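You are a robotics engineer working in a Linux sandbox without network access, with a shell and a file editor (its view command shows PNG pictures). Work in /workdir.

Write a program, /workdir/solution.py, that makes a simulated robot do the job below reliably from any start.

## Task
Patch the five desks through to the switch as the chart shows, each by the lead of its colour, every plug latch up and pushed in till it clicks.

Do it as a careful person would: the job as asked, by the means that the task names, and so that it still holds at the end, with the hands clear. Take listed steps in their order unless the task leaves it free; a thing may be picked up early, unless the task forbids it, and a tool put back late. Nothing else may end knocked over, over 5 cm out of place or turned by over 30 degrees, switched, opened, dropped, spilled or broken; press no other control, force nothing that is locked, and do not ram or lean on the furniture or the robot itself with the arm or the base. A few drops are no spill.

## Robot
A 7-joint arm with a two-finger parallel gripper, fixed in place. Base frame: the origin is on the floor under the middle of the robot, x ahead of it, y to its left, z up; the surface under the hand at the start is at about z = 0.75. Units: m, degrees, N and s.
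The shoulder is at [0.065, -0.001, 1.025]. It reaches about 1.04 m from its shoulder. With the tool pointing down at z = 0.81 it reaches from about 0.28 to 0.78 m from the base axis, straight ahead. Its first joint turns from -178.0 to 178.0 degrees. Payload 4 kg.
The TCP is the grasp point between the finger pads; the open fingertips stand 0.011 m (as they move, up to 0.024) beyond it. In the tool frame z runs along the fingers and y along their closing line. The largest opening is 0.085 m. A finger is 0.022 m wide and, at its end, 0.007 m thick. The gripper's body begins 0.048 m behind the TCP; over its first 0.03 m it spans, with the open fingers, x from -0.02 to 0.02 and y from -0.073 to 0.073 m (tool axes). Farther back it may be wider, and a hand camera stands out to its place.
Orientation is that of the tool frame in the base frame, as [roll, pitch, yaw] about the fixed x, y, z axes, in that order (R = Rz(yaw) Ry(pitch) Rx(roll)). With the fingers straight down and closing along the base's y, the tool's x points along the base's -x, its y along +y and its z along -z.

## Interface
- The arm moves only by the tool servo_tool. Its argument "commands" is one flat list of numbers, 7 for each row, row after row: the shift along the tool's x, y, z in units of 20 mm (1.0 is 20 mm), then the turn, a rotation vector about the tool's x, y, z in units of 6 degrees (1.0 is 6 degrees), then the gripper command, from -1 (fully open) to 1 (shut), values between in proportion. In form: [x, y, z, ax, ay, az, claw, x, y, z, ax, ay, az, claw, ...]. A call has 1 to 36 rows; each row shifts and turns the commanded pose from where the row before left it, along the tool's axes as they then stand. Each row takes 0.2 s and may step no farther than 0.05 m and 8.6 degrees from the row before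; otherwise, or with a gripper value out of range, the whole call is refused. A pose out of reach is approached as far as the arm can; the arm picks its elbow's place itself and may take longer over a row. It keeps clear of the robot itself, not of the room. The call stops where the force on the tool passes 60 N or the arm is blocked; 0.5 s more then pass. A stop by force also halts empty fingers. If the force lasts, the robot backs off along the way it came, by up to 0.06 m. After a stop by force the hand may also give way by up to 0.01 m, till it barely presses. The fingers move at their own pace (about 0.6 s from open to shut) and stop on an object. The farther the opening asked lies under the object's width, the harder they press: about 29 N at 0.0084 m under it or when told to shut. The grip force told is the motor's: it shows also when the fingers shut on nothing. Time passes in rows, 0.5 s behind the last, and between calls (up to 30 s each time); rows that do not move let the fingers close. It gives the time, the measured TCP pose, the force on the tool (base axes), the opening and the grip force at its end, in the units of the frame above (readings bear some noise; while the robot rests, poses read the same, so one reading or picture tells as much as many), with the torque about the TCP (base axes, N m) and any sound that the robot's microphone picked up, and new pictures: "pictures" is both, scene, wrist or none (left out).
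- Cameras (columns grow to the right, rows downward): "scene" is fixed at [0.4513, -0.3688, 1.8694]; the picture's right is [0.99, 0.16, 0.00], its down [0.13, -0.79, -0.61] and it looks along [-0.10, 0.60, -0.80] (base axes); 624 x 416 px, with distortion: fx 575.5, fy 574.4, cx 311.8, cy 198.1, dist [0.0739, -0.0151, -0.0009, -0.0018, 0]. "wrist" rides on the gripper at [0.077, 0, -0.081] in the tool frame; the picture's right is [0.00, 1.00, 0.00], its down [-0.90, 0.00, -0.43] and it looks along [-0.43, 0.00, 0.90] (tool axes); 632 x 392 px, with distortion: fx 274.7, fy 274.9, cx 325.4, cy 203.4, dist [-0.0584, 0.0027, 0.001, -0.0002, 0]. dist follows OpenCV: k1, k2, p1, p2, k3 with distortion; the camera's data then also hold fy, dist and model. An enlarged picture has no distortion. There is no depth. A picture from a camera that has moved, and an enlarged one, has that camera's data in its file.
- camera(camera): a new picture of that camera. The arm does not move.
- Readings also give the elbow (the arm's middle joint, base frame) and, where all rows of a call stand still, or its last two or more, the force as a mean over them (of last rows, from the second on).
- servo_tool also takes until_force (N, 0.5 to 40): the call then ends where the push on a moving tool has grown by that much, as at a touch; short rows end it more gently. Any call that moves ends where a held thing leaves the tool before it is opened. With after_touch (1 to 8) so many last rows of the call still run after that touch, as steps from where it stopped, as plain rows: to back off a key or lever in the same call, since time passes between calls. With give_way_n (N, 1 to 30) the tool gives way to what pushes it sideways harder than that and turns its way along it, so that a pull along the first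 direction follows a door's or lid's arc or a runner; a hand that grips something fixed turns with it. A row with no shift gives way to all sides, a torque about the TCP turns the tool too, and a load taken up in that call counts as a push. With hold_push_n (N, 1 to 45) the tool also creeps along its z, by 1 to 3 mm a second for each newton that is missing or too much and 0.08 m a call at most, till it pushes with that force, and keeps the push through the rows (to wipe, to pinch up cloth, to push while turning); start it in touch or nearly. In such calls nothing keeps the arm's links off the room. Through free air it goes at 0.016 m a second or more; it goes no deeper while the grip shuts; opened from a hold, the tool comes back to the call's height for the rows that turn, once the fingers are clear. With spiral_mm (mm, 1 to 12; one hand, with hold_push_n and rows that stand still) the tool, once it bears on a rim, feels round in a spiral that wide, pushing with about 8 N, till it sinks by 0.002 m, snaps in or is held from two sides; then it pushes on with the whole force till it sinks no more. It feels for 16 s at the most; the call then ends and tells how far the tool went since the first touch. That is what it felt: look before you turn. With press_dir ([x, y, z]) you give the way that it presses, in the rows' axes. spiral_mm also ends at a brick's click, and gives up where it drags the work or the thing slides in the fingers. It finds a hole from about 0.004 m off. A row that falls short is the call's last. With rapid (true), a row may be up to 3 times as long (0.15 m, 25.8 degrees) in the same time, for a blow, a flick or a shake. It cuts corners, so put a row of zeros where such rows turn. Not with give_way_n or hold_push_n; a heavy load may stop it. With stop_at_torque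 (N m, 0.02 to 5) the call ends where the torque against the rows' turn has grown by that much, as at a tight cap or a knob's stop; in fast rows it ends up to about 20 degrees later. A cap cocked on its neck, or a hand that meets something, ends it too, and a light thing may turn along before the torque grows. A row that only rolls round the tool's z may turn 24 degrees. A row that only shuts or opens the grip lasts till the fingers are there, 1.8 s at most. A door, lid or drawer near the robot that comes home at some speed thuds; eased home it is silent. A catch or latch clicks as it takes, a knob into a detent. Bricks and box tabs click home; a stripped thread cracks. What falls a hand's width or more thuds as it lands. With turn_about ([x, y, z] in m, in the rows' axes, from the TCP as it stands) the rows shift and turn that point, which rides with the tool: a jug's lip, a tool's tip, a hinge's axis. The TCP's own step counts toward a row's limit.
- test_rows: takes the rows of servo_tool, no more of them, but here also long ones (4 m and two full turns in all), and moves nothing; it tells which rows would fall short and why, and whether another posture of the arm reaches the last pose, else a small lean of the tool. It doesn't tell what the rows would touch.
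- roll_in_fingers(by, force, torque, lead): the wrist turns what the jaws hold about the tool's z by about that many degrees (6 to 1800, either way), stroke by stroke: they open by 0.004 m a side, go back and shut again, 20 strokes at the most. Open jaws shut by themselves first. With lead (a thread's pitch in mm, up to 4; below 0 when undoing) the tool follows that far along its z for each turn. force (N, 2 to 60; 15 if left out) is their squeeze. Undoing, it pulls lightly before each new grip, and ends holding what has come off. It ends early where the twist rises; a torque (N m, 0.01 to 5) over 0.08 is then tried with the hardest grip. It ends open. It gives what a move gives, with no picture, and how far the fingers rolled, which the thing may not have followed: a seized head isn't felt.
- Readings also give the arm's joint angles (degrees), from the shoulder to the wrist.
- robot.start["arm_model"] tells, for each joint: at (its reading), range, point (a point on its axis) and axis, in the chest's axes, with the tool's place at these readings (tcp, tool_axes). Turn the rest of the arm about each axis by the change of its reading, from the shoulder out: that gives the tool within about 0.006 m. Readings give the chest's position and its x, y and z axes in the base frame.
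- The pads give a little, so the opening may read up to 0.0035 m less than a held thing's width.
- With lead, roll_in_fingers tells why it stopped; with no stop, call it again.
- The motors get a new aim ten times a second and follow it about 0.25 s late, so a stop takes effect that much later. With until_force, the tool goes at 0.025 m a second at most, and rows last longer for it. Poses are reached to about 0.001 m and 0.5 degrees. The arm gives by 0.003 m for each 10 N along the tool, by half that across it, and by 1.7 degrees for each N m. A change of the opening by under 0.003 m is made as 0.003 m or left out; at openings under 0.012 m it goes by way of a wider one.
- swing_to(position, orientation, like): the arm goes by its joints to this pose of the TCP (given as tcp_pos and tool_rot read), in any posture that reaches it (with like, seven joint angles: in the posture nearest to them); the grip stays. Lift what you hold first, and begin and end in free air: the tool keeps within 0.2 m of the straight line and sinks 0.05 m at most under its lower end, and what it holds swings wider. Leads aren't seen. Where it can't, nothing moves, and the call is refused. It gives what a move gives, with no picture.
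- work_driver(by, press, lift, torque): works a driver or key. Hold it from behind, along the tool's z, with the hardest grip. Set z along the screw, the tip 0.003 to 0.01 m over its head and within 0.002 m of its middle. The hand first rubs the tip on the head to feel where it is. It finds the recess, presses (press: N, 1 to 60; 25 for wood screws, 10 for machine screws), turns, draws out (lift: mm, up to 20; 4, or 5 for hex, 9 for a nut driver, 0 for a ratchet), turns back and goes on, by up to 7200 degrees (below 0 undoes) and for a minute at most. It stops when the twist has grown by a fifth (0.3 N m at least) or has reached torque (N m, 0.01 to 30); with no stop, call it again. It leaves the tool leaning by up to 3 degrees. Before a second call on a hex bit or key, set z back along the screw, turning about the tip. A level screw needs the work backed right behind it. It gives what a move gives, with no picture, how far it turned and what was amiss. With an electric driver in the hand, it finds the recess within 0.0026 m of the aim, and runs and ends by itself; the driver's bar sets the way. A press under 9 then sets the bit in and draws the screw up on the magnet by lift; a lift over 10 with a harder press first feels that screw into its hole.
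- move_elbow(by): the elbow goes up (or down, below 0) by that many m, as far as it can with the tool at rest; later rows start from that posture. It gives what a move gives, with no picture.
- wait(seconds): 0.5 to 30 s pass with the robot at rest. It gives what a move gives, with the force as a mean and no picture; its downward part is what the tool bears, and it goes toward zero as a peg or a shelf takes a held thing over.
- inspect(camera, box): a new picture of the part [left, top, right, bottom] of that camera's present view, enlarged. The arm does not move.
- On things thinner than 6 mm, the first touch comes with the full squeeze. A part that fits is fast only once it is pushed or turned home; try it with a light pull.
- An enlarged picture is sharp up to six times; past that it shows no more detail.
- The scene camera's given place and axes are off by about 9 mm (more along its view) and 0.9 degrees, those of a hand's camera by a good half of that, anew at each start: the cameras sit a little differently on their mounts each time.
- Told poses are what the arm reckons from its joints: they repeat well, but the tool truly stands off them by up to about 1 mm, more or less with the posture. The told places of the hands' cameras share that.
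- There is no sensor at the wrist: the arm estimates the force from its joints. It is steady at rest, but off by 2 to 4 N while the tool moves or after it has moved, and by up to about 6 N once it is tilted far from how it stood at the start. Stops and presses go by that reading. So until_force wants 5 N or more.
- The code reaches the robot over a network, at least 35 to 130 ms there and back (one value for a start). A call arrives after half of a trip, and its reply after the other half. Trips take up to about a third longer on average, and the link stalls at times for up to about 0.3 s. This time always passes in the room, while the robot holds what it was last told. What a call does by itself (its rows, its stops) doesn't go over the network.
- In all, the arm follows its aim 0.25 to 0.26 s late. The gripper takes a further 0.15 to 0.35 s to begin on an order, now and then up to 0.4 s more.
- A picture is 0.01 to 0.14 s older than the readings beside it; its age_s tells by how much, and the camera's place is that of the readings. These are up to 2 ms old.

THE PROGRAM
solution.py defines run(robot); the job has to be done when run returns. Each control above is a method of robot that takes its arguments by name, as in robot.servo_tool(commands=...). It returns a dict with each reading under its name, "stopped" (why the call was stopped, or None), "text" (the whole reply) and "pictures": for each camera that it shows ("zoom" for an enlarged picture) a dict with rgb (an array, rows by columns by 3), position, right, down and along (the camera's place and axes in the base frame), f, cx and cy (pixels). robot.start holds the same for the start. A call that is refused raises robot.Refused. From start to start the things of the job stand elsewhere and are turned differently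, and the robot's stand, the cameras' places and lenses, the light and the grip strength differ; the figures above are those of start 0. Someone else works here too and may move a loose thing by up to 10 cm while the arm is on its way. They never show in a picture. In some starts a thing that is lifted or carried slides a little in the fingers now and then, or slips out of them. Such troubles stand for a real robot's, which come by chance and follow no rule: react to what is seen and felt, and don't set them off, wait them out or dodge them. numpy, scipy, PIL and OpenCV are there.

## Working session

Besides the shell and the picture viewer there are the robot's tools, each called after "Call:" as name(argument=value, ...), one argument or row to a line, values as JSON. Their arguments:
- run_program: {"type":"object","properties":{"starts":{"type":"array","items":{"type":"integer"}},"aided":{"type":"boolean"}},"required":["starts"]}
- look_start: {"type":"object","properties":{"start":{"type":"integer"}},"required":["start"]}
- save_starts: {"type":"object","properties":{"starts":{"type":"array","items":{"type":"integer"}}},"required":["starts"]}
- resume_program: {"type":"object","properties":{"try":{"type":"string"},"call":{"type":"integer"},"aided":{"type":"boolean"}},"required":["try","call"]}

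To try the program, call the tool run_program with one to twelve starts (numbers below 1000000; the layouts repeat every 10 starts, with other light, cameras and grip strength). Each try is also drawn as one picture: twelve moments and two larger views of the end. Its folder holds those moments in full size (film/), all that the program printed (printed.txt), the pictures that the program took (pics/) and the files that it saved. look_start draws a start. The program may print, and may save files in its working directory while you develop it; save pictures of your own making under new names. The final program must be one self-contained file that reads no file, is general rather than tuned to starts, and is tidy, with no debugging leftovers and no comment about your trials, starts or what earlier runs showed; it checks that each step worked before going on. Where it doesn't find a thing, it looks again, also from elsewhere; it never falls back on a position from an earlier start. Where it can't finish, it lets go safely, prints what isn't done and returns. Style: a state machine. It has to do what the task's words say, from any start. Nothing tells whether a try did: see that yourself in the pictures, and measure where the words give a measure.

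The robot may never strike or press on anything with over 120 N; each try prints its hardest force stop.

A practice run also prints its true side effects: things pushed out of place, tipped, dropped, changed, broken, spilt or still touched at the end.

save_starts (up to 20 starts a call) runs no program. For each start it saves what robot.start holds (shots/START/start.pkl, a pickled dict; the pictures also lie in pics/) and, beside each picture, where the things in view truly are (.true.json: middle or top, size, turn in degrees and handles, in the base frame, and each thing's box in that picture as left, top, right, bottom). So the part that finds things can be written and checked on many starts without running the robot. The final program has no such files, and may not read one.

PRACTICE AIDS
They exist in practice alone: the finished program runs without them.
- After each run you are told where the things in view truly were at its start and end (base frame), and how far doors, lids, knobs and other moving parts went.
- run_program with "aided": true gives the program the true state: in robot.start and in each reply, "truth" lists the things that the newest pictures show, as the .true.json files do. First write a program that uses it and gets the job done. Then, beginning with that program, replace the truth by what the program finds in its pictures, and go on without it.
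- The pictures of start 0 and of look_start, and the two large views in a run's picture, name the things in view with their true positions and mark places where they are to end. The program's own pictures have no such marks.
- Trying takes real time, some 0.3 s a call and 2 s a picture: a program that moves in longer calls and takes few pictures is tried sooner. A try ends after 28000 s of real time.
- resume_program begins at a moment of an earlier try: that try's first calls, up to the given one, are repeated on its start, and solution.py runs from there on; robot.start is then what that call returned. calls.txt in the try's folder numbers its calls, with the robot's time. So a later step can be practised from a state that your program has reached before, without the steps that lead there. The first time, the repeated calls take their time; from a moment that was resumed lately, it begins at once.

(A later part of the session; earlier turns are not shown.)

```bash
cd /workdir && cat src/e_read.py; cat dev/hook.py dev/trace.py dev/lib.py dev/ov.py dev/al.py dev/calls.py dev/tr.py dev/fit1.py; ls -la runs/*; nproc; free -g; df -h /workdir
```

```text
# The digits 0 to 9 in bold sans-serif type: 8 by 12 cells each, row by row, ink from 0 to 9.
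DIGITS = [
    "036776303787787259611695794004967830038788300388883003887830038769400496596116942787787203677630",
    "026773004789830066489300312893000028830000288300002883000028830000289300112893115569975567777776",
    "146776414897788468511696231004970000179600015972001687300269720016962000598211117987776567777776",
    "047887414987788468511696221005960001278300278840002678620001159634100298785105985987799514788741",
    "000178500005996000287960006839600284296016712960383029607722496288888997444459740000296000002850",
    "477777735975555269400000694011006966764179877884454116960000039822100398674116975986798315787630",
    "026877411797778349711453694000007834553079887873797226967940038769400288586115972787798403578741",
    "677777766777779711111595000027720001684000038710001694000038720000696000017940000288300003772000",
    "136776413885588469500596695005963873378304887850377447736940049789300288794004974885578514777641",
    "147776304886687279511695883004978830049769623798378777980245338711100496464127943886797114777620",
]
DIGIT_SHAPES = np.array([[float(c) for c in digit] for digit in DIGITS])


def glyphs(patch):
    """The dark signs in a strip of light paper, left to right, as 8 by 12 cells of ink."""
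    grey = cv2.GaussianBlur(patch.mean(2), (0, 0), 0.8)
    dark, light = np.percentile(grey, [2, 85])
    if dark > 0.65 * light:
        return []
    ink = np.clip((light - grey) / (light - dark), 0, 1)
    parts, _ = ndimage.label(ink > 0.55)
    signs = []
    for rows, columns in ndimage.find_objects(parts):
        height, width = rows.stop - rows.start, columns.stop - columns.start
        if height > 0.35 * len(grey) and columns.start > 0 and columns.stop < grey.shape[1]:
            cuts = np.linspace(columns.start, columns.stop, max(1, round(width / height / 0.76)) + 1).round().astype(int)
            signs += [(a, ink[rows, a:b]) for a, b in zip(cuts, cuts[1:])]
    return [cv2.resize(sign, (8, 12), interpolation=cv2.INTER_AREA).ravel() for _, sign in sorted(signs, key=lambda s: s[0])]


def read_number(patch):
    """The number in the patch, or None if a sign is unclear."""
    text = ""
    for glyph in glyphs(patch):
        likeness = np.corrcoef(glyph, DIGIT_SHAPES)[0, 1:]
        second, best = np.sort(likeness)[-2:]
        if not (best > 0.8 and best > second + 0.03):
            return None
        text += str(likeness.argmax())
    return text or None


def label_patch(view, box, index):
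    ahead, left, _ = box.axes.T
    points = grid(box.port(index, BOX_HEIGHT, LABEL_BACK), -left, np.arange(-16, 16, 0.2) * MM,
                  -ahead, np.arange(-10, 10, 0.2) * MM)
    return view.sample(points) if view.shows(points).all() else None


def read_labels(views, box):
    """The number on each port's label, by the vote of the views; None where it can't be read."""
    names = []
    for index in range(PORTS):
        patches = [label_patch(view, box, index) for view in views]
        votes = Counter(filter(None, (read_number(p) for p in patches if p is not None)))
        names.append(votes.most_common(1)[0][0] if votes else None)
    return names


def colour_of(rgb, white):
    """Hue in degrees, saturation and chroma, with `white` as the neutral."""
    hsv = cv2.cvtColor(np.float32(rgb / white), cv2.COLOR_RGB2HSV)
    return hsv[..., 0], hsv[..., 1], hsv[..., 1] * hsv[..., 2]


def colour_name(hue):
    names = {0: "red", 24: "orange", 50: "yellow", 135: "green", 220: "blue", 285: "purple"}
    return names[min(names, key=lambda h: abs(wrap(h - hue)))]


def chart_bars(view, white, boxes):
    """The leads drawn on the chart, top row first: the two ends in the picture, and the hue."""
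    rgb = cv2.GaussianBlur(view.rgb, (0, 0), 1.0)
    hue, saturation, chroma = colour_of(rgb, white)
    parts, _ = ndimage.label((saturation > 0.35) & (chroma > 0.1))
    bars = []
    for k, window in enumerate(ndimage.find_objects(parts), 1):
        pixels = np.argwhere(parts[window] == k)[:, ::-1] + [window[1].start, window[0].start]
        if len(pixels) < 250:
            continue
        middle = pixels.mean(0)
        way = np.linalg.eigh(np.cov(pixels.T))[1][:, 1]
        way *= np.sign(view.axes[:, :2] @ way @ -boxes[0].axes[:, 1])
        along, across = (pixels - middle) @ way, (pixels - middle) @ [-way[1], way[0]]
        behind = (view.on_level(middle, TABLE_Z + BOX_HEIGHT) - boxes[0].foot) @ boxes[0].axes[:, 0] > BOX_DEPTH
        ends = middle + np.outer([along.min(), along.max()], way)
        whole = (ends > 4).all() and (ends < np.array(parts.shape[::-1]) - 5).all()
        if behind and whole and np.ptp(along) > 5 * np.ptp(across):
            turns = np.exp(1j * np.radians(hue[pixels[:, 1], pixels[:, 0]]))
            bars.append((ends, math.degrees(np.angle(turns.mean())) % 360))
    if not bars:
        return []
    lengths = np.array([np.linalg.norm(ends[1] - ends[0]) for ends, _ in bars])
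    bars = [bar for bar, length in zip(bars, lengths) if abs(length / np.median(lengths) - 1) < 0.2]
    return sorted(bars, key=lambda bar: -unit(view.rays(bar[0].mean(0)))[2])


def chart_patches(view, bars):
    """For each bar, the strips of the chart to its left and right."""
    flat = np.array([[x, 50 * row + 27] for row in range(len(bars)) for x in (160, 440)], np.float32)
    warp, _ = cv2.findHomography(np.concatenate([ends for ends, _ in bars]).astype(np.float32), flat)
    sheet = cv2.warpPerspective(view.rgb, warp, (600, 50 * len(bars)), borderMode=cv2.BORDER_REPLICATE)
    return [(sheet[50 * row + 2:50 * row + 48, 25:152], sheet[50 * row + 2:50 * row + 48, 448:555])
            for row in range(len(bars))]


def read_chart(view, white, boxes):
    """The chart's rows: the desk, the lead's hue, the switch port."""
    bars = chart_bars(view, white, boxes)
    if len(bars) < 3:
        return []
    return [(read_number(left), hue, read_number(right)) for (_, hue), (left, right) in zip(bars, chart_patches(view, bars))]


def table_colour(view, boxes):
    """The bare table in front of the boxes serves as the neutral colour."""
    ahead, left, _ = boxes[0].axes.T
    points = grid((boxes[0].foot + boxes[1].foot) / 2, left, np.arange(-0.3, 0.3, 0.005), ahead, np.arange(-0.25, -0.05, 0.005))
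    return np.median(view.sample(points)[view.shows(points)], 0)



# ---------------------------------------------------------------- development only
import pickle, time
class Spy:
    def __init__(s, robot):
        s._r = robot; s.start = robot.start; s.Refused = robot.Refused; s.n = 0; s.truth = robot.start.get('truth'); s.log = open('log.pkl', 'wb'); s.last = robot.start; s.tag=''
    def __getattr__(s, name):
        def call(**k):
            rep = getattr(s._r, name)(**k); s.n += 1
            if 'tcp_pos' in rep: s.last = rep
            if rep.get('pictures') and 'truth' in rep: s.truth = rep['truth']
            pickle.dump((s.n, name, k, s.tag, {a: b for a, b in rep.items() if a != 'text'}), s.log); s.log.flush()
            if rep['stopped'] and 'as much as was asked' not in rep['stopped']: print(f'   [{s.n}] STOP', rep['stopped'][:110])
            if rep.get('heard'): print(f'   [{s.n}] heard', rep['heard'], rep.get('contact_force'))
            return rep
        return call
np.set_printoptions(precision=4, suppress=True, linewidth=200)
def _fmt(x):
    if isinstance(x, Plug):
        r = Rotation.from_matrix(x.axes).as_euler('ZYX', degrees=True)
        return f'P{x.lead}({x.pos[0]:.4f},{x.pos[1]:.4f},{x.pos[2]:.4f} y{r[0]:.1f} p{r[1]:.1f} r{r[2]:.1f} s{x.score:.2f})'
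    if isinstance(x, Grasp): return f'G(gap{x.gap*1e3:.0f} roll{np.degrees(np.arcsin(x.axes[2,1])):.0f} run{x.run_up*1e3:.0f})'
    if isinstance(x, tuple): return ' '.join(_fmt(y) for y in x)
    if isinstance(x, np.ndarray): return str(np.round(x, 1 if np.abs(x).max() > 0.9 else 4))
    if isinstance(x, (float, np.floating)): return f'{x:.4f}'
    return str(x).replace('\n', '')
class Dev(Job):
    def say(s, *w): print('   ', f'[{s.robot.n}]', *[_fmt(x) for x in w])
    def step(s, state):
        s.robot.tag = state.name
        pickle.dump((s.robot.n, state.name, {k: (dict(v.__dict__) if isinstance(v, Plug) else v) for k, v in s.__dict__.items() if k in ('plug', 'held', 'jack')},
                     [(k.lead, s.boxes.index(k.box), k.index, k.filled, k is getattr(s, 'socket', None)) for k in s.sockets]), s.states); s.states.flush()
        new = Job.step(s, state)
        if state is State.CHOOSE and new not in (State.CHECK, State.CHOOSE): print(f'[{s.robot.n}] t={s.robot.last["time_s"]:.0f}', new.name, s.socket.name, _fmt(s.plug))
        if state is State.READ and new is State.CHOOSE:
            pickle.dump((s.eye.mount, [(b.foot, b.heading) for b in s.boxes], s.palette.white, s.palette.hues), open('cal.pkl', 'wb'))
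        if state in (State.INSPECT, State.ALIGN) and s.robot.truth:
            ref = s.plug if state is State.INSPECT else s.in_hand()
            c = [t for t in s.robot.truth if 'plug' in t['name'] and t['name'].split()[0] == colour_name(s.palette.hues[ref.lead])]
            if c:
                t = min(c, key=lambda t: np.linalg.norm(t['centre'] - ref.pos))
                print('        truth-est', np.round((t['centre'] - ref.at(3.9e-3)) @ ref.axes * 1e3, 1), 'yaw', round(wrap(t['yaw'] + 90 - ref.heading), 1), 'tilt', t['tilt'], 'q', s.arm.joints)
        if new.value != state.value + 1 and state is not State.CHOOSE and not (state is State.RELEASE and s.socket.filled): print(f'    [{s.robot.n}] {state.name} -> {new.name}')
        return new
def run(robot):
    j = Dev(Spy(robot)); j.states = open('states.pkl', 'wb'); j.run(); print('time', j.robot.last['time_s'], 'calls', j.robot.n)
import glob,pickle,sys,time,json
sys.path.insert(0,'/workdir/dev')
from mont import mont
for f in sorted(glob.glob('/workdir/src/*.py')): exec(compile(open(f).read(),f,'exec'))
def log(run):
    out=[];f=open(f'/workdir/runs/{run}/log.pkl','rb')
    while True:
        try: out.append(pickle.load(f))
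        except Exception: return out
def pics(run):
    L=log(run);out=[];last=None
    for n,name,k,tag,rep in L:
        if 'tcp_pos' in rep:last=rep
        for c,p in (rep.get('pictures') or {}).items(): out.append(dict(n=n,tag=tag,pic=p,rep=last,truth=rep.get('truth')))
    return out
def cal(run):
    d=pickle.load(open(f'/workdir/runs/{run}/cal.pkl','rb'));return d[0],[Box(*x) for x in d[1]]
def bgr(a): return np.clip(a,0,255).astype(np.uint8)[:,:,::-1].copy()
COL=[(0,200,230),(200,80,20),(30,30,200),(60,160,40),(0,120,255)]
def draw_plan(pl,plugs=()):
    im=np.full(pl.leads.shape+(3,),200,np.uint8);im[pl.leads==HIDDEN]=60
    for k in range(5):im[pl.leads==k]=COL[k]
    for p in plugs:
        q=pl.cells([p.at(x,y) for x,y in((-BOOT[0],-BOOT[1]),(BOOT[0],-BOOT[1]),(NOSE[0],0),(BOOT[0],BOOT[1]),(-BOOT[0],BOOT[1]))])
        cv2.polylines(im,[q.round().astype(np.int32)],True,(0,0,0))
    im=np.ascontiguousarray(im.transpose(1,0,2)[::-1,::-1])
    return im
def draw_plug(im,v,p,col=(0,255,255)):
    for s in BOOT_SHAPES+[block(np.zeros(3),np.eye(3),[BOOT[0],-NOSE[1],NOSE[2]],NOSE)]:
        h=cv2.convexHull(v.project(p.pos+s@p.axes.T).astype(np.float32))
        cv2.polylines(im,[(h*16).astype(np.int32)],True,col,1,cv2.LINE_AA,4)
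    return im
def cal(run):
    d=pickle.load(open(f'/workdir/runs/{run}/cal.pkl','rb'));return d[0],[Box(*x) for x in d[1]],(Palette(d[2],d[3]) if len(d)>2 else None)
def tagged(im,t):
    im=im.copy();cv2.putText(im,str(t),(4,22),0,0.8,(0,0,0),4);cv2.putText(im,str(t),(4,22),0,0.8,(0,255,255),2);return im
def states(run):
    out=[];f=open(f'/workdir/runs/{run}/states.pkl','rb')
    while True:
        try: out.append(pickle.load(f))
        except Exception: return out
def rot(rep): return Rotation.from_euler('xyz',rep['tool_rot'],degrees=True).as_matrix()
np.set_printoptions(precision=2,suppress=True,linewidth=200)
def plans(run,cell=MM):
    """the overviews of a run as Plans"""
    P=pics(run);m,B,pal=cal(run);S=states(run);out=[];mid=(B[0].foot+B[1].foot)/2
    for i,p in enumerate(P):
        if p['tag'] in('CHOOSE','RETIRE','CHECK') and p['pic']['f']<300:
            st=[s for s in S if s[0]<p['n']][-1]
            socks=[Socket(l,B[b],k,'',f) for l,b,k,f,_ in st[3]]
            vs=[View(q['pic'],m) for q in P[i-2:i+1]]
            yield p,socks,Plan(vs,pal,B,[s.seat() for s in socks if s.filled],mid-B[0].axes[:,0]*0.15,B[0].axes,(0.24,0.46),cell)
# montage of the overviews of a run (table plane rectified), or of given call numbers
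exec(open('/workdir/dev/lib.py').read())
run=sys.argv[1];P=pics(run);m,B,pal=cal(run)
if len(sys.argv)>2 and sys.argv[2][0].isdigit():
    ns=[int(a) for a in sys.argv[2:]];sel=[p for p in P if p['n'] in ns];mont([tagged(bgr(p['pic']['rgb']),p['n']) for p in sel],min(3,len(sel)) if len(sel)!=4 else 2,*( (632,392) if len(sel) in(1,2,4) else (500,310)))
elif len(sys.argv)>2:
    sel=[p for p in P if p['tag']==sys.argv[2]];mont([tagged(bgr(p['pic']['rgb']),p['n']) for p in sel][:16],4,400,248)
else:
    sel=[p for p in P if p['tag'] in('CHOOSE','RETIRE','CHECK') and p['pic']['f']<300]
    mid=(B[0].foot+B[1].foot)/2;A=B[0].axes
    g=grid(mid+UP*0.007,-A[:,1],np.arange(-0.4,0.4,0.001),-A[:,0],np.arange(-0.04,0.36,0.001))
    mont([tagged(bgr(View(p['pic'],m).sample(g)*1.2),p['n']) for p in sel][:18],3,560,280)
exec(open('/workdir/dev/lib.py').read())
run=sys.argv[1];P=pics(run);m,B,pal=cal(run)
mont([tagged(bgr(p['pic']['rgb']*1.2),p['n']) for p in P if p['tag']=='ALIGN'][:9],3,560,348)
exec(open('/workdir/dev/lib.py').read())
L=log(sys.argv[1]);a,b=int(sys.argv[2]),int(sys.argv[3]);m,B,pal=cal(sys.argv[1]);A=B[0].axes;mid=(B[0].foot+B[1].foot)/2
for n,name,k,tag,r in L:
    if a<=n<=b and 'tcp_pos' in r:
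        print(n,tag,name,len(k.get('commands',[]))//7,{x:(np.round(y,2).tolist()) for x,y in k.items() if x!='commands'},'t',r['time_s'],np.round((r['tcp_pos']-mid)@A*1e3,1),r['tool_rot'],'F',np.round(r['contact_force']@A,1),'T',r['torque'],'gap',r['finger_gap'],r['grip_force'],'q',r['joint angles'],r.get('heard') or '',(r['stopped'] or '')[:60])
exec(open('/workdir/dev/lib.py').read())
def show(pl,socks,tow=True):
    t=time.time();leads=sorted({s.lead for s in socks if not s.filled});plugs=[q for l in leads for q in pl.loose_plugs(l)];t1=time.time()-t
    im=np.ascontiguousarray(draw_plan(pl,plugs)[::-1,::-1].transpose(1,0,2))
    def poly(p,c,closed=True): cv2.polylines(im,[pl.cells(p).round().astype(np.int32)],closed,c,1)
    def fingers(g,pos,c):
        A=level_axes(g.heading);T=pos+g.axes[:,2]*TIP
        for sd in(1,-1): poly(rectangle(T+A[:,1]*sd*(g.gap/2+0.0035),A[:,0]*0.011,A[:,1]*0.0035),c)
    out=[]
    for q in plugs:
        o=[x for x in plugs if x is not q];t=time.time();g=plan_grasp(pl,q,o) if q.score else None
        if g: fingers(g,g.landing,(0,0,0));out.append(f'{q.lead}:{q.score:.2f} len{len(q.cable)*4} g{g.gap*1e3:.0f} r{np.degrees(np.arcsin(g.axes[2,1])):.0f} u{g.run_up*1e3:.0f}')
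        else:
            r=plan_tow(pl,q,o);out.append(f'{q.lead}:{q.score:.2f} len{len(q.cable)*4} TOW {r is not None} {time.time()-t:.1f}s')
            if r: fingers(r[0],r[0].pos,(255,0,255));poly([r[0].pos]+[x for x,_ in r[1]],(255,0,255),False)
    print(round(t1,1),' | '.join(out))
    return np.ascontiguousarray(im.transpose(1,0,2)[::-1,::-1])
if __name__=='__main__':
  ims=[]
  for a in sys.argv[1:]:
    run,ns=a.split(':');ns=[int(n) for n in ns.split(',')]
    for p,socks,pl in plans(run):
        if p['n'] in ns: ims.append(tagged(show(pl,socks),p['n']))
  mont(ims,min(2,len(ims)),920,480)
exec(open('/workdir/dev/lib.py').read())
run=sys.argv[1];P=pics(run);m,B,pal=cal(run);S=states(run);ims=[]
for p in P:
    if p['tag']!='ALIGN':continue
    st=[s for s in S if s[0]<p['n']][-1];held=st[2]['held'];R=rot(p['rep']);pos=np.array(p['rep']['tcp_pos'])
    g=Plug(st[2]['plug']['lead'],pos+R@held[0],R@held[1]);v=View(p['pic'],m);L=pal.classify(v);nose=nose_corners(v,g)
    w=np.linalg.norm(np.diff(v.on_level(nose,g.pos[2]+NOSE[2]),axis=0))
    t=min([t for t in p['truth'] if 'plug' in t['name']],key=lambda t:np.linalg.norm(t['centre']-g.pos))
    print(p['n'],'width',round(w*1e3,2),'truth',(t['centre']-g.at(3.9e-3))@g.axes*1e3,end=' ')
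    for sp in ([2*MM,1*MM,2*MM,.02,.08,.02],[2*MM,1*MM,.1*MM,.02,.08,.02]):
        t0=time.time();f=fit_plug(v,L,g,np.array(sp),nose=nose)
        print('|',(f.pos-g.pos)@g.axes*1e3,Rotation.from_matrix(g.axes.T@f.axes).as_rotvec(degrees=True),round(f.score,2),round(f.bias*1e3,2),end=' ')
    print(round(time.time()-t0,2))
    im=cv2.resize(bgr(v.rgb*1.4),None,fx=3,fy=3,interpolation=cv2.INTER_CUBIC);v.f*=3;v.centre=v.centre*3+1
    draw_plug(im,v,f);ims.append(im[:,740:1160])
mont(ims[:4],4,420,1176)
runs/002_start0:
total 9848
drwxr-xr-x  2 agent agent    4096 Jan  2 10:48 .
drwxr-xr-x 17 agent agent    4096 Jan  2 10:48 ..
-rw-r--r--  1 agent agent     336 Jan  1  1970 calls.txt
-rw-r--r--  1 agent agent  744020 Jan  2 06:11 chart.pkl
-rw-r--r--  1 agent agent  738224 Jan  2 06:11 chart_z.pkl
-rw-r--r--  1 agent agent  744020 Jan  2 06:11 desk.pkl
-rw-r--r--  1 agent agent  738224 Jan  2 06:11 desk_z.pkl
-rw-r--r--  1 agent agent 1138809 Jan  1  1970 film.png
-rw-r--r--  1 agent agent  744020 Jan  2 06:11 over.pkl
-rw-r--r--  1 agent agent  738224 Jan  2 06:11 over_z1.pkl
-rw-r--r--  1 agent agent  744020 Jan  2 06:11 plug.pkl
-rw-r--r--  1 agent agent  738224 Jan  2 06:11 plug_z.pkl
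-rw-r--r--  1 agent agent  744020 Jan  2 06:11 plugs.pkl
-rw-r--r--  1 agent agent  738224 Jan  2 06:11 plugs_z.pkl
-rw-r--r--  1 agent agent    1653 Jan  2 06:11 printed.txt
-rw-r--r--  1 agent agent    2986 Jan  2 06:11 solution.py
-rw-r--r--  1 agent agent  744020 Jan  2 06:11 sw.pkl
-rw-r--r--  1 agent agent  738224 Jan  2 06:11 sw_z.pkl

runs/003_start0:
total 17048
drwxr-xr-x  2 agent agent    4096 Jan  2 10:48 .
drwxr-xr-x 17 agent agent    4096 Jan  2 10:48 ..
-rw-r--r--  1 agent agent  744020 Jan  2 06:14 c.pkl
-rw-r--r--  1 agent agent     598 Jan  1  1970 calls.txt
-rw-r--r--  1 agent agent  738224 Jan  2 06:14 cz.pkl
-rw-r--r--  1 agent agent 1092270 Jan  1  1970 film.png
-rw-r--r--  1 agent agent  744020 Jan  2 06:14 j.pkl
-rw-r--r--  1 agent agent  738224 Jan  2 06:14 jz.pkl
-rw-r--r--  1 agent agent    1515 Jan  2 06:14 printed.txt
-rw-r--r--  1 agent agent    3765 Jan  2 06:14 solution.py
-rw-r--r--  1 agent agent  744020 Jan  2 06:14 v0.pkl
-rw-r--r--  1 agent agent  738224 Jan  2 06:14 v0d.pkl
-rw-r--r--  1 agent agent  738224 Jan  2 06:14 v0s.pkl
-rw-r--r--  1 agent agent  744020 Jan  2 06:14 v1.pkl
-rw-r--r--  1 agent agent  738224 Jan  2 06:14 v1d.pkl
-rw-r--r--  1 agent agent  738224 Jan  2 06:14 v1s.pkl
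-rw-r--r--  1 agent agent  744020 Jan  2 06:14 v2.pkl
-rw-r--r--  1 agent agent  738224 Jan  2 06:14 v2d.pkl
-rw-r--r--  1 agent agent  738224 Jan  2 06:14 v2s.pkl
-rw-r--r--  1 agent agent  744020 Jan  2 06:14 v3.pkl
-rw-r--r--  1 agent agent  738224 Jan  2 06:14 v3d.pkl
-rw-r--r--  1 agent agent  738224 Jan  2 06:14 v3s.pkl
-rw-r--r--  1 agent agent  744020 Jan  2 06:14 v4.pkl
-rw-r--r--  1 agent agent  738224 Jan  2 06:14 v4d.pkl
-rw-r--r--  1 agent agent  738224 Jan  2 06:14 v4s.pkl
-rw-r--r--  1 agent agent  744020 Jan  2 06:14 v5.pkl
-rw-r--r--  1 agent agent  738224 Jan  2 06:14 v5d.pkl
-rw-r--r--  1 agent agent  738224 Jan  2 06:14 v5s.pkl

runs/004_start0:
total 7168
drwxr-xr-x  2 agent agent    4096 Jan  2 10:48 .
drwxr-xr-x 17 agent agent    4096 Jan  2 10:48 ..
-rw-r--r--  1 agent agent     707 Jan  1  1970 calls.txt
-rw-r--r--  1 agent agent 1321875 Jan  1  1970 film.png
-rw-r--r--  1 agent agent    9874 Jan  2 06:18 printed.txt
-rw-r--r--  1 agent agent  744020 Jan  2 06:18 r1after.pkl
-rw-r--r--  1 agent agent  779540 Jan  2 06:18 r1at.pkl
-rw-r--r--  1 agent agent  744020 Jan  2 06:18 r1held.pkl
-rw-r--r--  1 agent agent  738224 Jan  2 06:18 r1heldz.pkl
-rw-r--r--  1 agent agent  738224 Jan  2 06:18 r1in.pkl
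-rw-r--r--  1 agent agent  744020 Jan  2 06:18 r1pre.pkl
-rw-r--r--  1 agent agent  738224 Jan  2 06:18 r1z.pkl
-rw-r--r--  1 agent agent  738224 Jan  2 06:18 r1z2.pkl
-rw-r--r--  1 agent agent    5302 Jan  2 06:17 solution.py

runs/005_start0:
total 1252
drwxr-xr-x  2 agent agent    4096 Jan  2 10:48 .
drwxr-xr-x 17 agent agent    4096 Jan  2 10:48 ..
-rw-r--r--  1 agent agent     903 Jan  1  1970 calls.txt
-rw-r--r--  1 agent agent 1252500 Jan  1  1970 film.png
-rw-r--r--  1 agent agent    4414 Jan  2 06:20 printed.txt
-rw-r--r--  1 agent agent    4618 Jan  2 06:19 solution.py

runs/006_start0:
total 19500
drwxr-xr-x  2 agent agent    4096 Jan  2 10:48 .
drwxr-xr-x 17 agent agent    4096 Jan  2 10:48 ..
-rw-r--r--  1 agent agent  744020 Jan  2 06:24 after.pkl
-rw-r--r--  1 agent agent  738224 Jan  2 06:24 afterz.pkl
-rw-r--r--  1 agent agent    1857 Jan  1  1970 calls.txt
-rw-r--r--  1 agent agent 1395559 Jan  1  1970 film.png
-rw-r--r--  1 agent agent  738224 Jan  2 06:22 heldz.pkl
-rw-r--r--  1 agent agent  738224 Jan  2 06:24 in.pkl
-rw-r--r--  1 agent agent  744020 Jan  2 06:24 ov.pkl
-rw-r--r--  1 agent agent    2956 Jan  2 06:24 printed.txt
-rw-r--r--  1 agent agent    6032 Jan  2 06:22 solution.py
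-rw-r--r--  1 agent agent  738224 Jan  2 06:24 t-1.5_-1.5.pkl
-rw-r--r--  1 agent agent  738224 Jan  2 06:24 t-1.5_1.5.pkl
-rw-r--r--  1 agent agent  738224 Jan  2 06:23 t-1_0.pkl
-rw-r--r--  1 agent agent  738224 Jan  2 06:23 t-2_0.pkl
-rw-r--r--  1 agent agent  738224 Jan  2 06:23 t-3_0.pkl
-rw-r--r--  1 agent agent  738224 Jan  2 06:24 t0_-1.pkl
-rw-r--r--  1 agent agent  738224 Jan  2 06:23 t0_-2.pkl
-rw-r--r--  1 agent agent  738224 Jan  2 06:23 t0_-3.pkl
-rw-r--r--  1 agent agent  738224 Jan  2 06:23 t0_0.pkl
-rw-r--r--  1 agent agent  738224 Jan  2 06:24 t0_1.pkl
-rw-r--r--  1 agent agent  738224 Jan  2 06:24 t0_2.pkl
-rw-r--r--  1 agent agent  738224 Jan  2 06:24 t0_3.pkl
-rw-r--r--  1 agent agent  738224 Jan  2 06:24 t1.5_-1.5.pkl
-rw-r--r--  1 agent agent  738224 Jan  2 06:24 t1.5_1.5.pkl
-rw-r--r--  1 agent agent  738224 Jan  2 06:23 t1_0.pkl
-rw-r--r--  1 agent agent  738224 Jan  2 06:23 t2_0.pkl
-rw-r--r--  1 agent agent  738224 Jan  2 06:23 t3_0.pkl
-rw-r--r--  1 agent agent  744020 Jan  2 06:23 up.pkl
-rw-r--r--  1 agent agent  738224 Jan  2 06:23 upz.pkl
-rw-r--r--  1 agent agent  738224 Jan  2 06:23 z.pkl

runs/007_start2:
total 11500
drwxr-xr-x  2 agent agent     4096 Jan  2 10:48 .
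drwxr-xr-x 17 agent agent     4096 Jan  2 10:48 ..
-rw-r--r--  1 agent agent      332 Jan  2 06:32 cal.pkl
-rw-r--r--  1 agent agent      531 Jan  1  1970 calls.txt
-rw-r--r--  1 agent agent  1311674 Jan  1  1970 film.png
-rw-r--r--  1 agent agent 10418332 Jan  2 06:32 log.pkl
-rw-r--r--  1 agent agent     2313 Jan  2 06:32 printed.txt
-rw-r--r--  1 agent agent    20341 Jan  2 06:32 solution.py

runs/007_start4:
total 11456
drwxr-xr-x  2 agent agent     4096 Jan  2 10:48 .
drwxr-xr-x 17 agent agent     4096 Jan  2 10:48 ..
-rw-r--r--  1 agent agent      332 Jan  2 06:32 cal.pkl
-rw-r--r--  1 agent agent      531 Jan  1  1970 calls.txt
-rw-r--r--  1 agent agent  1268255 Jan  1  1970 film.png
-rw-r--r--  1 agent agent 10418455 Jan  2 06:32 log.pkl
-rw-r--r--  1 agent agent     2276 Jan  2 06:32 printed.txt
-rw-r--r--  1 agent agent    20341 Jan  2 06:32 solution.py

runs/007_start7:
total 10764
drwxr-xr-x  2 agent agent    4096 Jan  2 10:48 .
drwxr-xr-x 17 agent agent    4096 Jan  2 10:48 ..
-rw-r--r--  1 agent agent     332 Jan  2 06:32 cal.pkl
-rw-r--r--  1 agent agent     492 Jan  1  1970 calls.txt
-rw-r--r--  1 agent agent 1304034 Jan  1  1970 film.png
-rw-r--r--  1 agent agent 9674178 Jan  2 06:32 log.pkl
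-rw-r--r--  1 agent agent    2223 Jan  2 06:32 printed.txt
-rw-r--r--  1 agent agent   20341 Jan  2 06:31 solution.py

runs/007_start9:
total 10028
drwxr-xr-x  2 agent agent    4096 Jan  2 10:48 .
drwxr-xr-x 17 agent agent    4096 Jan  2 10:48 ..
-rw-r--r--  1 agent agent     332 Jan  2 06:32 cal.pkl
-rw-r--r--  1 agent agent     451 Jan  1  1970 calls.txt
-rw-r--r--  1 agent agent 1292807 Jan  1  1970 film.png
-rw-r--r--  1 agent agent 8929467 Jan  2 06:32 log.pkl
-rw-r--r--  1 agent agent    2112 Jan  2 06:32 printed.txt
-rw-r--r--  1 agent agent   20341 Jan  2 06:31 solution.py

runs/008_start0:
total 1588
drwxr-xr-x  2 agent agent    4096 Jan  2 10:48 .
drwxr-xr-x 17 agent agent    4096 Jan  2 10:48 ..
-rw-r--r--  1 agent agent     479 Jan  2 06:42 cal.pkl
-rw-r--r--  1 agent agent    5737 Jan  1  1970 calls.txt
-rw-r--r--  1 agent agent 1498939 Jan  1  1970 film.png
-rw-r--r--  1 agent agent    7440 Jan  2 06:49 printed.txt
-rw-r--r--  1 agent agent   48645 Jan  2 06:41 solution.py
-rw-r--r--  1 agent agent   48245 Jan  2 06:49 states.pkl

runs/009_start0:
total 1524
drwxr-xr-x  2 agent agent    4096 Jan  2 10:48 .
drwxr-xr-x 17 agent agent    4096 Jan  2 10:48 ..
-rw-r--r--  1 agent agent     346 Jan  1  1970 calls.txt
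-rw-r--r--  1 agent agent 1464516 Jan  1  1970 film.png
-rw-r--r--  1 agent agent   27529 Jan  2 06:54 log.pkl
-rw-r--r--  1 agent agent    2162 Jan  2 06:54 printed.txt
-rw-r--r--  1 agent agent   48123 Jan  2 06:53 solution.py

runs/009_start5:
total 1428
drwxr-xr-x  2 agent agent    4096 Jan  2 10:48 .
drwxr-xr-x 17 agent agent    4096 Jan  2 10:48 ..
-rw-r--r--  1 agent agent     346 Jan  1  1970 calls.txt
-rw-r--r--  1 agent agent 1365430 Jan  1  1970 film.png
-rw-r--r--  1 agent agent   27220 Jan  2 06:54 log.pkl
-rw-r--r--  1 agent agent    2178 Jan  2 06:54 printed.txt
-rw-r--r--  1 agent agent   48123 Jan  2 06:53 solution.py

runs/010_start2:
total 17520
drwxr-xr-x  2 agent agent     4096 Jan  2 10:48 .
drwxr-xr-x 17 agent agent     4096 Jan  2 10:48 ..
-rw-r--r--  1 agent agent      479 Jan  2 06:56 cal.pkl
-rw-r--r--  1 agent agent     1635 Jan  1  1970 calls.txt
-rw-r--r--  1 agent agent  1541209 Jan  1  1970 film.png
-rw-r--r--  1 agent agent 16315623 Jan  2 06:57 log.pkl
-rw-r--r--  1 agent agent     1695 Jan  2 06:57 printed.txt
-rw-r--r--  1 agent agent    49925 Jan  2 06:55 solution.py
-rw-r--r--  1 agent agent      233 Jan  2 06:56 states.pkl

runs/011_start0:
total 12408
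drwxr-xr-x  2 agent agent     4096 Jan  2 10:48 .
drwxr-xr-x 17 agent agent     4096 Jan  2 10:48 ..
-rw-r--r--  1 agent agent      479 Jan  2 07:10 cal.pkl
-rw-r--r--  1 agent agent      657 Jan  1  1970 calls.txt
-rw-r--r--  1 agent agent  1419759 Jan  1  1970 film.png
-rw-r--r--  1 agent agent 11178634 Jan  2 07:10 log.pkl
-rw-r--r--  1 agent agent     2551 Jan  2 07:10 printed.txt
-rw-r--r--  1 agent agent    68190 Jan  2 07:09 solution.py
-rw-r--r--  1 agent agent    12265 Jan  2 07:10 states.pkl

runs/011_start2:
total 2064
drwxr-xr-x  2 agent agent    4096 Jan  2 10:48 .
drwxr-xr-x 17 agent agent    4096 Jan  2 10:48 ..
-rw-r--r--  1 agent agent     479 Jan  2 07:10 cal.pkl
-rw-r--r--  1 agent agent   11853 Jan  1  1970 calls.txt
-rw-r--r--  1 agent agent 1553831 Jan  1  1970 film.png
-rw-r--r--  1 agent agent   11753 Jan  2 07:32 printed.txt
-rw-r--r--  1 agent agent   68190 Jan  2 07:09 solution.py
-rw-r--r--  1 agent agent  449909 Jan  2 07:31 states.pkl
2
               total        used        free      shared  buff/cache   available
Mem:               3           0           3           0           0           3
Swap:              0           0           0
Filesystem      Size  Used Avail Use% Mounted on
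/dev/vda        252G  1.6G   80G   2% /
```

```bash
cd /workdir && cat runs/011_start2/printed.txt | cut -c1-260 | head -300; ls shots/0 shots/0/pics; cat shots/0/pics/*scene*.true.json | head -150
```

```text
    [20] calibrated [-0.0031 -0.0057  0.0052  0.0026  0.0047  0.0032] [24, 24] 0.2015
    [24] chart [('007', 49, '2'), ('008', 218, '1'), ('009', 2, '4'), ('010', 138, '3'), ('012', 26, '6')]
[28] t=61 INSPECT yellow lead in 2 P0(0.6067,0.3067,0.7563 y120.0 p0.0 r0.0 s0.86)
    [30] near P0(0.6062,0.3074,0.7565 y123.2 p0.1 r-0.1 s0.79) notch 0.0018 covered False None
        truth-est [-0.5  0.4 -0.5] yaw -0.2 tilt 90 q [45.3, 54.1, 28.9, 58.3, 155.7, -73.0, 100.1]
    [30] INSPECT -> TOW
    [30] tow G(gap17 roll0 run0) 12 [0.6435 0.0739 0.7748] 88.5983
    [35] touched -0.0003
    [37] shut 0.0041
    [41] TOW -> CHOOSE
[46] t=92 TOW yellow lead in 2 P0(0.6097,0.2328,0.7563 y116.1 p0.0 r0.0 s0.00)
    [46] tow G(gap17 roll0 run0) 9 [0.6821 0.0627 0.7748] 107.9651
    [50] touched inf
    [50] TOW -> CHOOSE
[55] t=106 TOW yellow lead in 2 P0(0.6108,0.2352,0.7563 y103.9 p0.0 r0.0 s0.00)
    [55] tow G(gap17 roll0 run0) 9 [0.683  0.0642 0.7748] 111.0313
    [59] touched -0.0001
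    [61] shut 0.0041
    [65] TOW -> CHOOSE
[70] t=132 INSPECT yellow lead in 2 P0(0.6807,0.1797,0.7563 y95.0 p0.0 r0.0 s0.81)
    [72] near P0(0.6836,0.1778,0.7564 y89.9 p-0.0 r0.0 s0.79) notch 0.0019 covered False G(gap22 roll0 run0)
        truth-est [ 0.3  0.6 -0.4] yaw 0.1 tilt 90 q [31.2, 58.3, 31.7, 49.5, 152.7, -77.7, 87.9]
    [76] touched -0.0004 [-0.0006 -0.     -0.0004]
    [78] shut 0.0139 [-0.0006 -0.0001  0.0004]
    [82] align P0(0.5482,0.3221,0.7780 y45.9 p-1.2 r-0.1 s0.63) [ 1.3 -0.  -1.6] True [0.  0.1 0.1] 0.0008
        truth-est [-1.3  0.   1. ] yaw 0.5 tilt 90 q [54.1, 55.9, 41.7, 75.9, 141.7, -62.3, 38.0]
    [84] met 0.0087
   [85] heard snap [-13.4, -10.4, 2.6]
    [85] pressed 17 0.0137 [-16.8   2.2   2.6]
    [90] seat P0(0.5680,0.3426,0.7803 y46.2 p0.1 r-0.0 s0.58) [-4.3 -0.1  0. ]
    [90] RELEASE -> CHOOSE
[95] t=167 INSPECT red lead in 009 P2(0.3714,0.4699,0.7563 y-25.0 p0.0 r0.0 s0.86)
    [97] near P2(0.3751,0.4687,0.7564 y-24.6 p0.2 r0.1 s0.80) notch 0.0019 covered False G(gap22 roll0 run0)
        truth-est [-0.6 -0.4  0.6] yaw -0.4 tilt 86 q [79.4, 54.7, 58.1, 75.2, 133.9, -74.3, -45.6]
    [100] touched -0.0006 [ 0.0004  0.0004 -0.0006]
    [102] shut 0.0139 [ 0.0003 -0.0004  0.0008]
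    [106] align P2(0.3622,0.5083,0.7791 y45.0 p2.8 r-0.1 s0.80) [ 1.3  0.2 -0.8] True [0.  0.2 0. ] 0.0006
        truth-est [-1.5 -0.   1. ] yaw -0.2 tilt 86 q [78.7, 56.2, 39.8, 73.6, 143.5, -63.1, 10.0]
    [108] met 0.0060
    [109] pressed 17 0.0098 [-16.8  -1.7   5.1]
   [110] heard snap [-14.8, -17.8, 6.0]
    [110] pressed 24 0.0151 [-23.1  -2.    6. ]
    [115] seat P2(0.3844,0.5303,0.7803 y44.8 p0.1 r-0.1 s0.80) [-1.7  0.1  0. ]
[120] t=204 TOW red lead in 4 P2(0.3596,0.4247,0.7563 y-23.6 p0.0 r0.0 s0.00)
    [120] tow G(gap17 roll0 run0) 9 [0.205  0.4844 0.7748] -15.3953
    [125] touched -0.0001
    [127] shut 0.0036
    [131] TOW -> CHOOSE
[136] t=230 TOW red lead in 4 P2(0.2812,0.4566,0.7563 y-8.0 p0.0 r0.0 s0.00)
    [136] tow G(gap17 roll0 run0) 12 [0.1002 0.5018 0.7748] -14.8845
    [140] touched -0.0002
    [142] shut 0.0032
    [146] TOW -> CHOOSE
[151] t=257 TOW red lead in 4 P2(0.1437,0.4200,0.7563 y-71.2 p0.0 r0.0 s0.00)
    [151] tow G(gap17 roll0 run0) 12 [0.0088 0.5467 0.7748] 132.8547
    [155] touched -0.0004
    [157] shut 0.0041
    [161] TOW -> CHOOSE
[166] t=286 TOW red lead in 4 P2(0.0442,0.4531,0.7563 y-104.2 p0.0 r0.0 s0.00)
    [166] tow G(gap17 roll-0 run0) 14 [0.182  0.489  0.7748] 3.8461
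    [170] touched -0.0002
    [172] shut 0.0041
    [176] TOW -> CHOOSE
[181] t=315 INSPECT green lead in 010 P3(0.2585,0.4045,0.7563 y-65.0 p0.0 r0.0 s0.89)
    [183] near P3(0.2592,0.4052,0.7565 y-64.9 p-0.1 r-0.0 s0.79) notch 0.0019 covered False G(gap22 roll0 run0)
        truth-est [ 0.7 -0.2 -0.5] yaw -0.1 tilt 90 q [101.2, 43.8, 67.9, 107.6, 133.6, -62.2, -79.5]
    [187] touched -0.0006 [ 0.0012  0.0001 -0.0006]
    [189] shut 0.0139 [0.0001 0.0005 0.0006]
    [193] align P3(0.3896,0.4809,0.7776 y45.2 p-1.7 r-0.0 s0.74) [ 1.8 -0.  -2.4] True [-0.   0.3 -0.2] 0.0006
        truth-est [-2.1 -0.2  2.3] yaw -0.4 tilt 90 q [73.4, 53.9, 35.0, 76.2, 147.6, -59.9, 12.1]
    [195] met 0.0093
   [196] heard snap [-10.7, -11.5, 3.4]
    [196] pressed 17 0.0147 [-15.7  -0.5   3.4]
    [201] seat P3(0.4111,0.5030,0.7803 y45.0 p-0.1 r-0.1 s0.81) [-2.3 -0.1  0. ]
[206] t=353 INSPECT green lead in 3 P3(0.1496,0.3970,0.7563 y-150.0 p0.0 r0.0 s0.87)
    [208] near P3(0.1501,0.3955,0.7570 y-154.1 p-0.2 r-1.6 s0.60) notch 0.0012 covered False G(gap22 roll0 run0)
        truth-est [-0.4 -0.1  4. ] yaw 0.1 tilt 85 q [88.6, 24.0, 8.2, 114.9, 175.6, -41.3, 131.9]
    [211] touched 0.0037 [0.0008 0.0004 0.0037]
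    [213] shut 0.0139 [0.0008 0.0003 0.004 ]
    [217] align P3(0.5751,0.2950,0.7814 y45.6 p-6.6 r-0.4 s0.75) [1.3 0.  0.2] True [-0.   0.3  0.1] 0.0007
        truth-est [-2.2  0.   3.4] yaw -0.0 tilt 92 q [54.7, 60.1, 53.7, 74.1, 131.6, -68.8, 46.4]
    [219] met 0.0018
    [220] ENTER -> ENTER
    [222] met 0.0050
    [223] pressed 17 0.0067 [-16.4   3.9   3.4]
    [224] pressed 24 0.0069 [-23.4   5.3   4.7]
   [225] heard snap [-23.3, -17.9, 4.9]
    [225] pressed 30 0.0149 [-29.1   4.    4.9]
    [230] seat P3(0.5967,0.3176,0.7803 y45.2 p-0.0 r0.0 s0.81) [-1.9 -0.1  0. ]
[235] t=401 INSPECT blue lead in 1 P1(0.4613,0.2397,0.7563 y130.0 p0.0 r0.0 s0.94)
    [237] near P1(0.4597,0.2396,0.7565 y133.9 p0.0 r-0.0 s0.79) notch 0.0017 covered False G(gap22 roll0 run0)
        truth-est [-0.3  0.3 -0.5] yaw 0.1 tilt 90 q [60.5, 35.7, 36.8, 99.6, 154.0, -52.8, 117.1]
    [240] touched -0.0004 [ 0.0018  0.0013 -0.0004]
    [242] shut 0.0139 [0.0008 0.0011 0.0006]
    [246] align P1(0.5205,0.3488,0.7785 y45.7 p-0.6 r-0.2 s0.59) [ 0.5  0.1 -1.9] True [-0.   0.4  0.1] 0.0010
        truth-est [-1.3  0.5  1.5] yaw -0.2 tilt 90 q [62.7, 58.9, 52.6, 77.5, 132.3, -66.7, 40.1]
    [248] met 0.0042
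    [249] pressed 17 0.0081 [-16.8   0.9   2.7]
   [250] heard snap [-17.5, -13.3, 4.4]
    [250] pressed 24 0.0147 [-21.8   3.1   4.4]
    [255] seat P1(0.5431,0.3716,0.7803 y45.8 p-0.3 r0.3 s0.77) [-1.2  0.   0. ]
[260] t=439 TOW blue lead in 008 P1(0.3472,0.2560,0.7563 y125.3 p0.0 r0.0 s0.00)
    [260] tow G(gap17 roll-0 run0) 6 [0.4007 0.1765 0.7748] 118.7553
    [265] touched -0.0007
    [267] shut 0.0032
    [271] TOW -> CHOOSE
[276] t=464 TOW blue lead in 008 P1(0.3297,0.2201,0.7563 y143.3 p0.0 r0.0 s0.00)
    [276] tow G(gap17 roll-0 run0) 4 [0.3924 0.1773 0.7748] 150.5745
    [280] touched -0.0004
    [282] shut 0.0032
    [286] TOW -> CHOOSE
[291] t=488 TOW blue lead in 008 P1(0.3417,0.1993,0.7563 y146.5 p0.0 r0.0 s0.00)
    [291] tow G(gap17 roll0 run0) 4 [0.4089 0.1648 0.7748] 156.1786
    [295] touched -0.0005
    [297] shut 0.0036
    [301] TOW -> CHOOSE
[306] t=513 TOW blue lead in 008 P1(0.3503,0.1855,0.7563 y155.3 p0.0 r0.0 s0.00)
    [306] tow G(gap17 roll0 run0) 4 [0.4246 0.1563 0.7748] 164.4497
    [310] touched -0.0003
    [312] shut 0.0032
    [316] TOW -> CHOOSE
[321] t=539 INSPECT orange lead in 012 P4(0.3084,0.2986,0.7563 y-25.0 p0.0 r0.0 s0.91)
    [323] near P4(0.3074,0.2983,0.7564 y-26.4 p-0.1 r0.2 s0.78) notch 0.0020 covered False G(gap22 roll0 run0)
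        truth-est [ 0.4 -0.5 -0.4] yaw -0.6 tilt 90 q [85.1, 38.0, 62.4, 111.5, 139.1, -56.4, -28.0]
    [327] touched -0.0007 [ 0.0004  0.0003 -0.0007]
    [329] shut 0.0139 [0.0003 0.0004 0.0004]
    [333] align P4(0.4434,0.4280,0.7780 y44.7 p-1.0 r0.3 s0.67) [ 1.2  0.2 -2.1] True [ 0.   0.3 -0.4] 0.0008
        truth-est [-2.1 -0.4  1. ] yaw 0.2 tilt 90 q [67.0, 53.5, 36.7, 78.4, 145.7, -59.3, 21.0]
    [335] met 0.0083
   [336] heard snap [-8.0, -8.2, 1.3]
    [336] pressed 17 0.0134 [-11.5  -0.1   1.3]
    [341] seat P4(0.4651,0.4492,0.7803 y44.9 p0.0 r-0.0 s0.81) [-2.4 -0.3  0. ]
[346] t=574 TOW orange lead in 6 P4(0.3469,0.1995,0.7563 y-47.2 p0.0 r0.0 s0.00)
    [346] tow G(gap17 roll0 run0) 6 [0.2917 0.2754 0.7748] -58.1868
    [351] touched -0.0004
    [353] shut 0.0071
    [354] TOW -> CHOOSE
[359] t=593 TOW orange lead in 6 P4(0.3470,0.1998,0.7563 y-38.8 p0.0 r0.0 s0.00)
    [359] tow G(gap17 roll0 run0) 7 [0.284  0.2835 0.7748] -52.8614
    [363] touched -0.0004
    [365] shut 0.0068
    [366] TOW -> CHOOSE
[371] t=611 TOW orange lead in 6 P4(0.3480,0.2021,0.7563 y-42.8 p0.0 r0.0 s0.00)
    [371] tow G(gap17 roll0 run0) 6 [0.2897 0.2758 0.7748] -56.6445
    [375] touched -0.0005
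    [377] shut 0.0068
    [378] TOW -> CHOOSE
[383] t=629 TOW orange lead in 6 P4(0.3485,0.2009,0.7563 y-47.2 p0.0 r0.0 s0.00)
    [383] tow G(gap17 roll0 run0) 6 [0.2888 0.2784 0.7748] -55.1340
    [387] touched -0.0002
    [389] shut 0.0032
    [393] TOW -> CHOOSE
[398] t=653 TOW red lead in 4 P2(0.2245,0.4492,0.7563 y160.4 p0.0 r0.0 s0.00)
    [398] tow G(gap17 roll0 run0) 8 [0.464  0.3069 0.7748] 119.9186
    [402] touched -0.0003
    [404] shut 0.0036
    [408] TOW -> CHOOSE
[413] t=678 TOW red lead in 4 P2(0.2421,0.4668,0.7563 y157.2 p0.0 r0.0 s0.00)
    [413] tow G(gap17 roll0 run0) 15 [0.3361 0.2916 0.7748] 112.7568
    [417] touched -0.0004
    [419] shut 0.0041
    [423] TOW -> CHOOSE
   [425] STOP stopped in row 5: the held thing left the tool; the commanded pose is now the measured one
[428] t=704 INSPECT red lead in 4 P2(0.2033,0.4000,0.7563 y165.0 p0.0 r0.0 s0.93)
    [430] near P2(0.2030,0.4008,0.7564 y166.5 p0.0 r0.0 s0.78) notch 0.0020 covered False G(gap22 roll0 run0)
        truth-est [ 0.3 -0.2 -0.4] yaw -0.5 tilt 90 q [94.3, 29.6, 25.3, 106.8, 163.6, -47.3, 104.3]
    [434] touched -0.0005 [-0.0006 -0.0001 -0.0005]
    [436] shut 0.0139 [-0.0005  0.0002  0.0004]
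    [440] align P2(0.6014,0.2683,0.7781 y45.5 p-1.4 r0.0 s0.68) [ 1.2  0.  -1.9] True [-0.   0.3  0.1] 0.0008
        truth-est [-1.5  0.1  0.8] yaw 0.0 tilt 90 q [49.4, 61.1, 51.7, 70.7, 132.6, -69.4, 48.0]
    [442] met 0.0065
    [443] pressed 17 0.0102 [-17.8   3.1   2.4]
   [444] heard snap [-16.1, -10.9, 2.9]
    [444] pressed 24 0.0127 [-19.1   3.8   2.9]
    [449] seat P2(0.6229,0.2900,0.7803 y45.3 p-0.1 r-0.0 s0.81) [-3.  -0.1  0. ]
    [449] RELEASE -> CHOOSE
[454] t=744 REGRIP red lead in 4 P2(0.6328,0.2887,0.7563 y44.4 p0.0 r0.0 s0.00)
    [456] seat P2(0.6230,0.2900,0.7803 y45.3 p0.0 r-0.1 s0.81) [-3.  -0.1  0. ]
    [459] REGRIP -> PUSH
    [460] pressed 17 0.0129 [-17.7   3.8   6.8]
    [461] pressed 24 0.0138 [-24.8   4.9   8.4]
    [462] pressed 30 0.0143 [-30.    7.    7.8]
    [467] seat P2(0.6237,0.2908,0.7803 y44.9 p-0.1 r0.1 s0.81) [-1.8 -0.1  0. ]
    [467] RELEASE -> CHOOSE
[472] t=769 TOW orange lead in 6 P4(0.5045,0.2830,0.7563 y-21.2 p0.0 r0.0 s0.00)
    [472] tow G(gap17 roll0 run0) 14 [0.2649 0.3133 0.7748] 7.4817
    [477] touched -0.0005
    [479] shut 0.0027
    [483] TOW -> CHOOSE
[488] t=796 TOW orange lead in 6 P4(0.4716,0.2692,0.7563 y-21.6 p0.0 r0.0 s0.00)
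    [488] tow G(gap17 roll0 run0) 7 [0.37   0.2559 0.7748] 17.8473
    [492] touched 0.0080
    [492] TOW -> CHOOSE
[497] t=810 TOW orange lead in 6 P4(0.4721,0.2715,0.7563 y-13.6 p0.0 r0.0 s0.00)
    [497] tow G(gap17 roll0 run0) 10 [0.3308 0.275  0.7748] 4.3674
    [501] touched 0.0049
    [503] shut 0.0024
    [504] TOW -> CHOOSE
[509] t=827 TOW orange lead in 6 P4(0.4710,0.2735,0.7563 y-14.8 p0.0 r0.0 s0.00)
    [509] tow G(gap17 roll0 run0) 10 [0.3284 0.2831 0.7748] -6.2687
    [513] touched 0.0002
    [515] shut 0.0036
    [519] TOW -> CHOOSE
[524] t=851 TOW blue lead in 008 P1(0.3468,0.1736,0.7563 y167.3 p0.0 r0.0 s0.00)
    [524] tow G(gap17 roll-0 run0) 9 [0.4609 0.1143 0.7748] 152.3481
    [528] touched -0.0003
    [530] shut 0.0036
    [534] TOW -> CHOOSE
Not done: yellow lead in 007
Not done: yellow lead in 2
Not done: blue lead in 008
Not done: red lead in 4
Not done: orange lead in 6
time 878.3 calls 539
shots/0:
pics
start.pkl

shots/0/pics:
000_scene.json
000_scene.png
000_scene.true.json
000_wrist.json
000_wrist.png
000_wrist.true.json
{"time_s": 0.0, "things": [{"name": "yellow patch lead", "centre": [0.587, 0.305, 0.753], "corners": [[0.474, 0.374, 0.756], [0.664, 0.212, 0.752], [0.689, 0.239, 0.752], [0.494, 0.411, 0.756]], "top_z": 0.756, "box": [370, 220, 466, 310]}, {"name": "yellow plug", "centre": [0.453, 0.385, 0.756], "size": [0.014, 0.012, 0.053], "yaw": 62.0, "tilt": 90, "foot_top_z": [0.75, 0.762], "box": [350, 219, 371, 234]}, {"name": "yellow plug", "centre": [0.472, 0.422, 0.756], "size": [0.014, 0.012, 0.053], "yaw": 62.0, "tilt": 90, "foot_top_z": [0.75, 0.762], "box": [360, 207, 381, 222]}, {"name": "blue patch lead", "centre": [0.447, 0.111, 0.753], "corners": [[0.502, 0.0, 0.752], [0.525, 0.015, 0.752], [0.389, 0.235, 0.756], [0.354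, 0.212, 0.756]], "top_z": 0.756, "box": [307, 280, 382, 399]}, {"name": "blue plug", "centre": [0.34, 0.232, 0.756], "size": [0.014, 0.012, 0.053], "yaw": 34.0, "tilt": 90, "foot_top_z": [0.75, 0.762], "box": [295, 268, 309, 289]}, {"name": "blue plug", "centre": [0.375, 0.255, 0.756], "size": [0.014, 0.012, 0.053], "yaw": 34.0, "tilt": 90, "foot_top_z": [0.75, 0.762], "box": [313, 260, 327, 281]}, {"name": "red patch lead", "centre": [0.26, 0.569, 0.753], "corners": [[0.159, 0.635, 0.752], [0.346, 0.461, 0.756], [0.374, 0.491, 0.756], [0.178, 0.661, 0.752]], "top_z": 0.756, "box": [257, 129, 333, 196]}, {"name": "red plug", "centre": [0.363, 0.444, 0.756], "size": [0.014, 0.012, 0.053], "yaw": -133.0, "tilt": 90, "foot_top_z": [0.75, 0.762], "box": [319, 195, 335, 211]}, {"name": "red plug", "centre": [0.392, 0.475, 0.756], "size": [0.014, 0.012, 0.053], "yaw": -133.0, "tilt": 90, "foot_top_z": [0.75, 0.762], "box": [332, 186, 349, 202]}, {"name": "green patch lead", "centre": [0.116, 0.514, 0.753], "corners": [[-0.003, 0.545, 0.752], [0.234, 0.444, 0.756], [0.25, 0.483, 0.756], [0.008, 0.576, 0.752]], "top_z": 0.756, "box": [187, 144, 281, 196]}, {"name": "green plug", "centre": [0.257, 0.434, 0.756], "size": [0.014, 0.012, 0.053], "yaw": -112.0, "tilt": 90, "foot_top_z": [0.75, 0.762], "box": [272, 194, 292, 207]}, {"name": "green plug", "centre": [0.272, 0.473, 0.756], "size": [0.014, 0.012, 0.053], "yaw": -112.0, "tilt": 90, "foot_top_z": [0.75, 0.762], "box": [281, 182, 301, 195]}, {"name": "orange patch lead", "centre": [0.147, 0.363, 0.752], "corners": [[0.029, 0.396, 0.747], [0.264, 0.292, 0.756], [0.28, 0.33, 0.756], [0.047, 0.422, 0.751]], "top_z": 0.756, "box": [184, 194, 282, 251]}, {"name": "orange plug", "centre": [0.287, 0.282, 0.756], "size": [0.014, 0.012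, 0.053], "yaw": -113.0, "tilt": 90, "foot_top_z": [0.75, 0.762], "box": [272, 249, 293, 263]}, {"name": "orange plug", "centre": [0.303, 0.321, 0.756], "size": [0.014, 0.012, 0.053], "yaw": -113.0, "tilt": 90, "foot_top_z": [0.75, 0.762], "box": [282, 236, 303, 250]}]}
```

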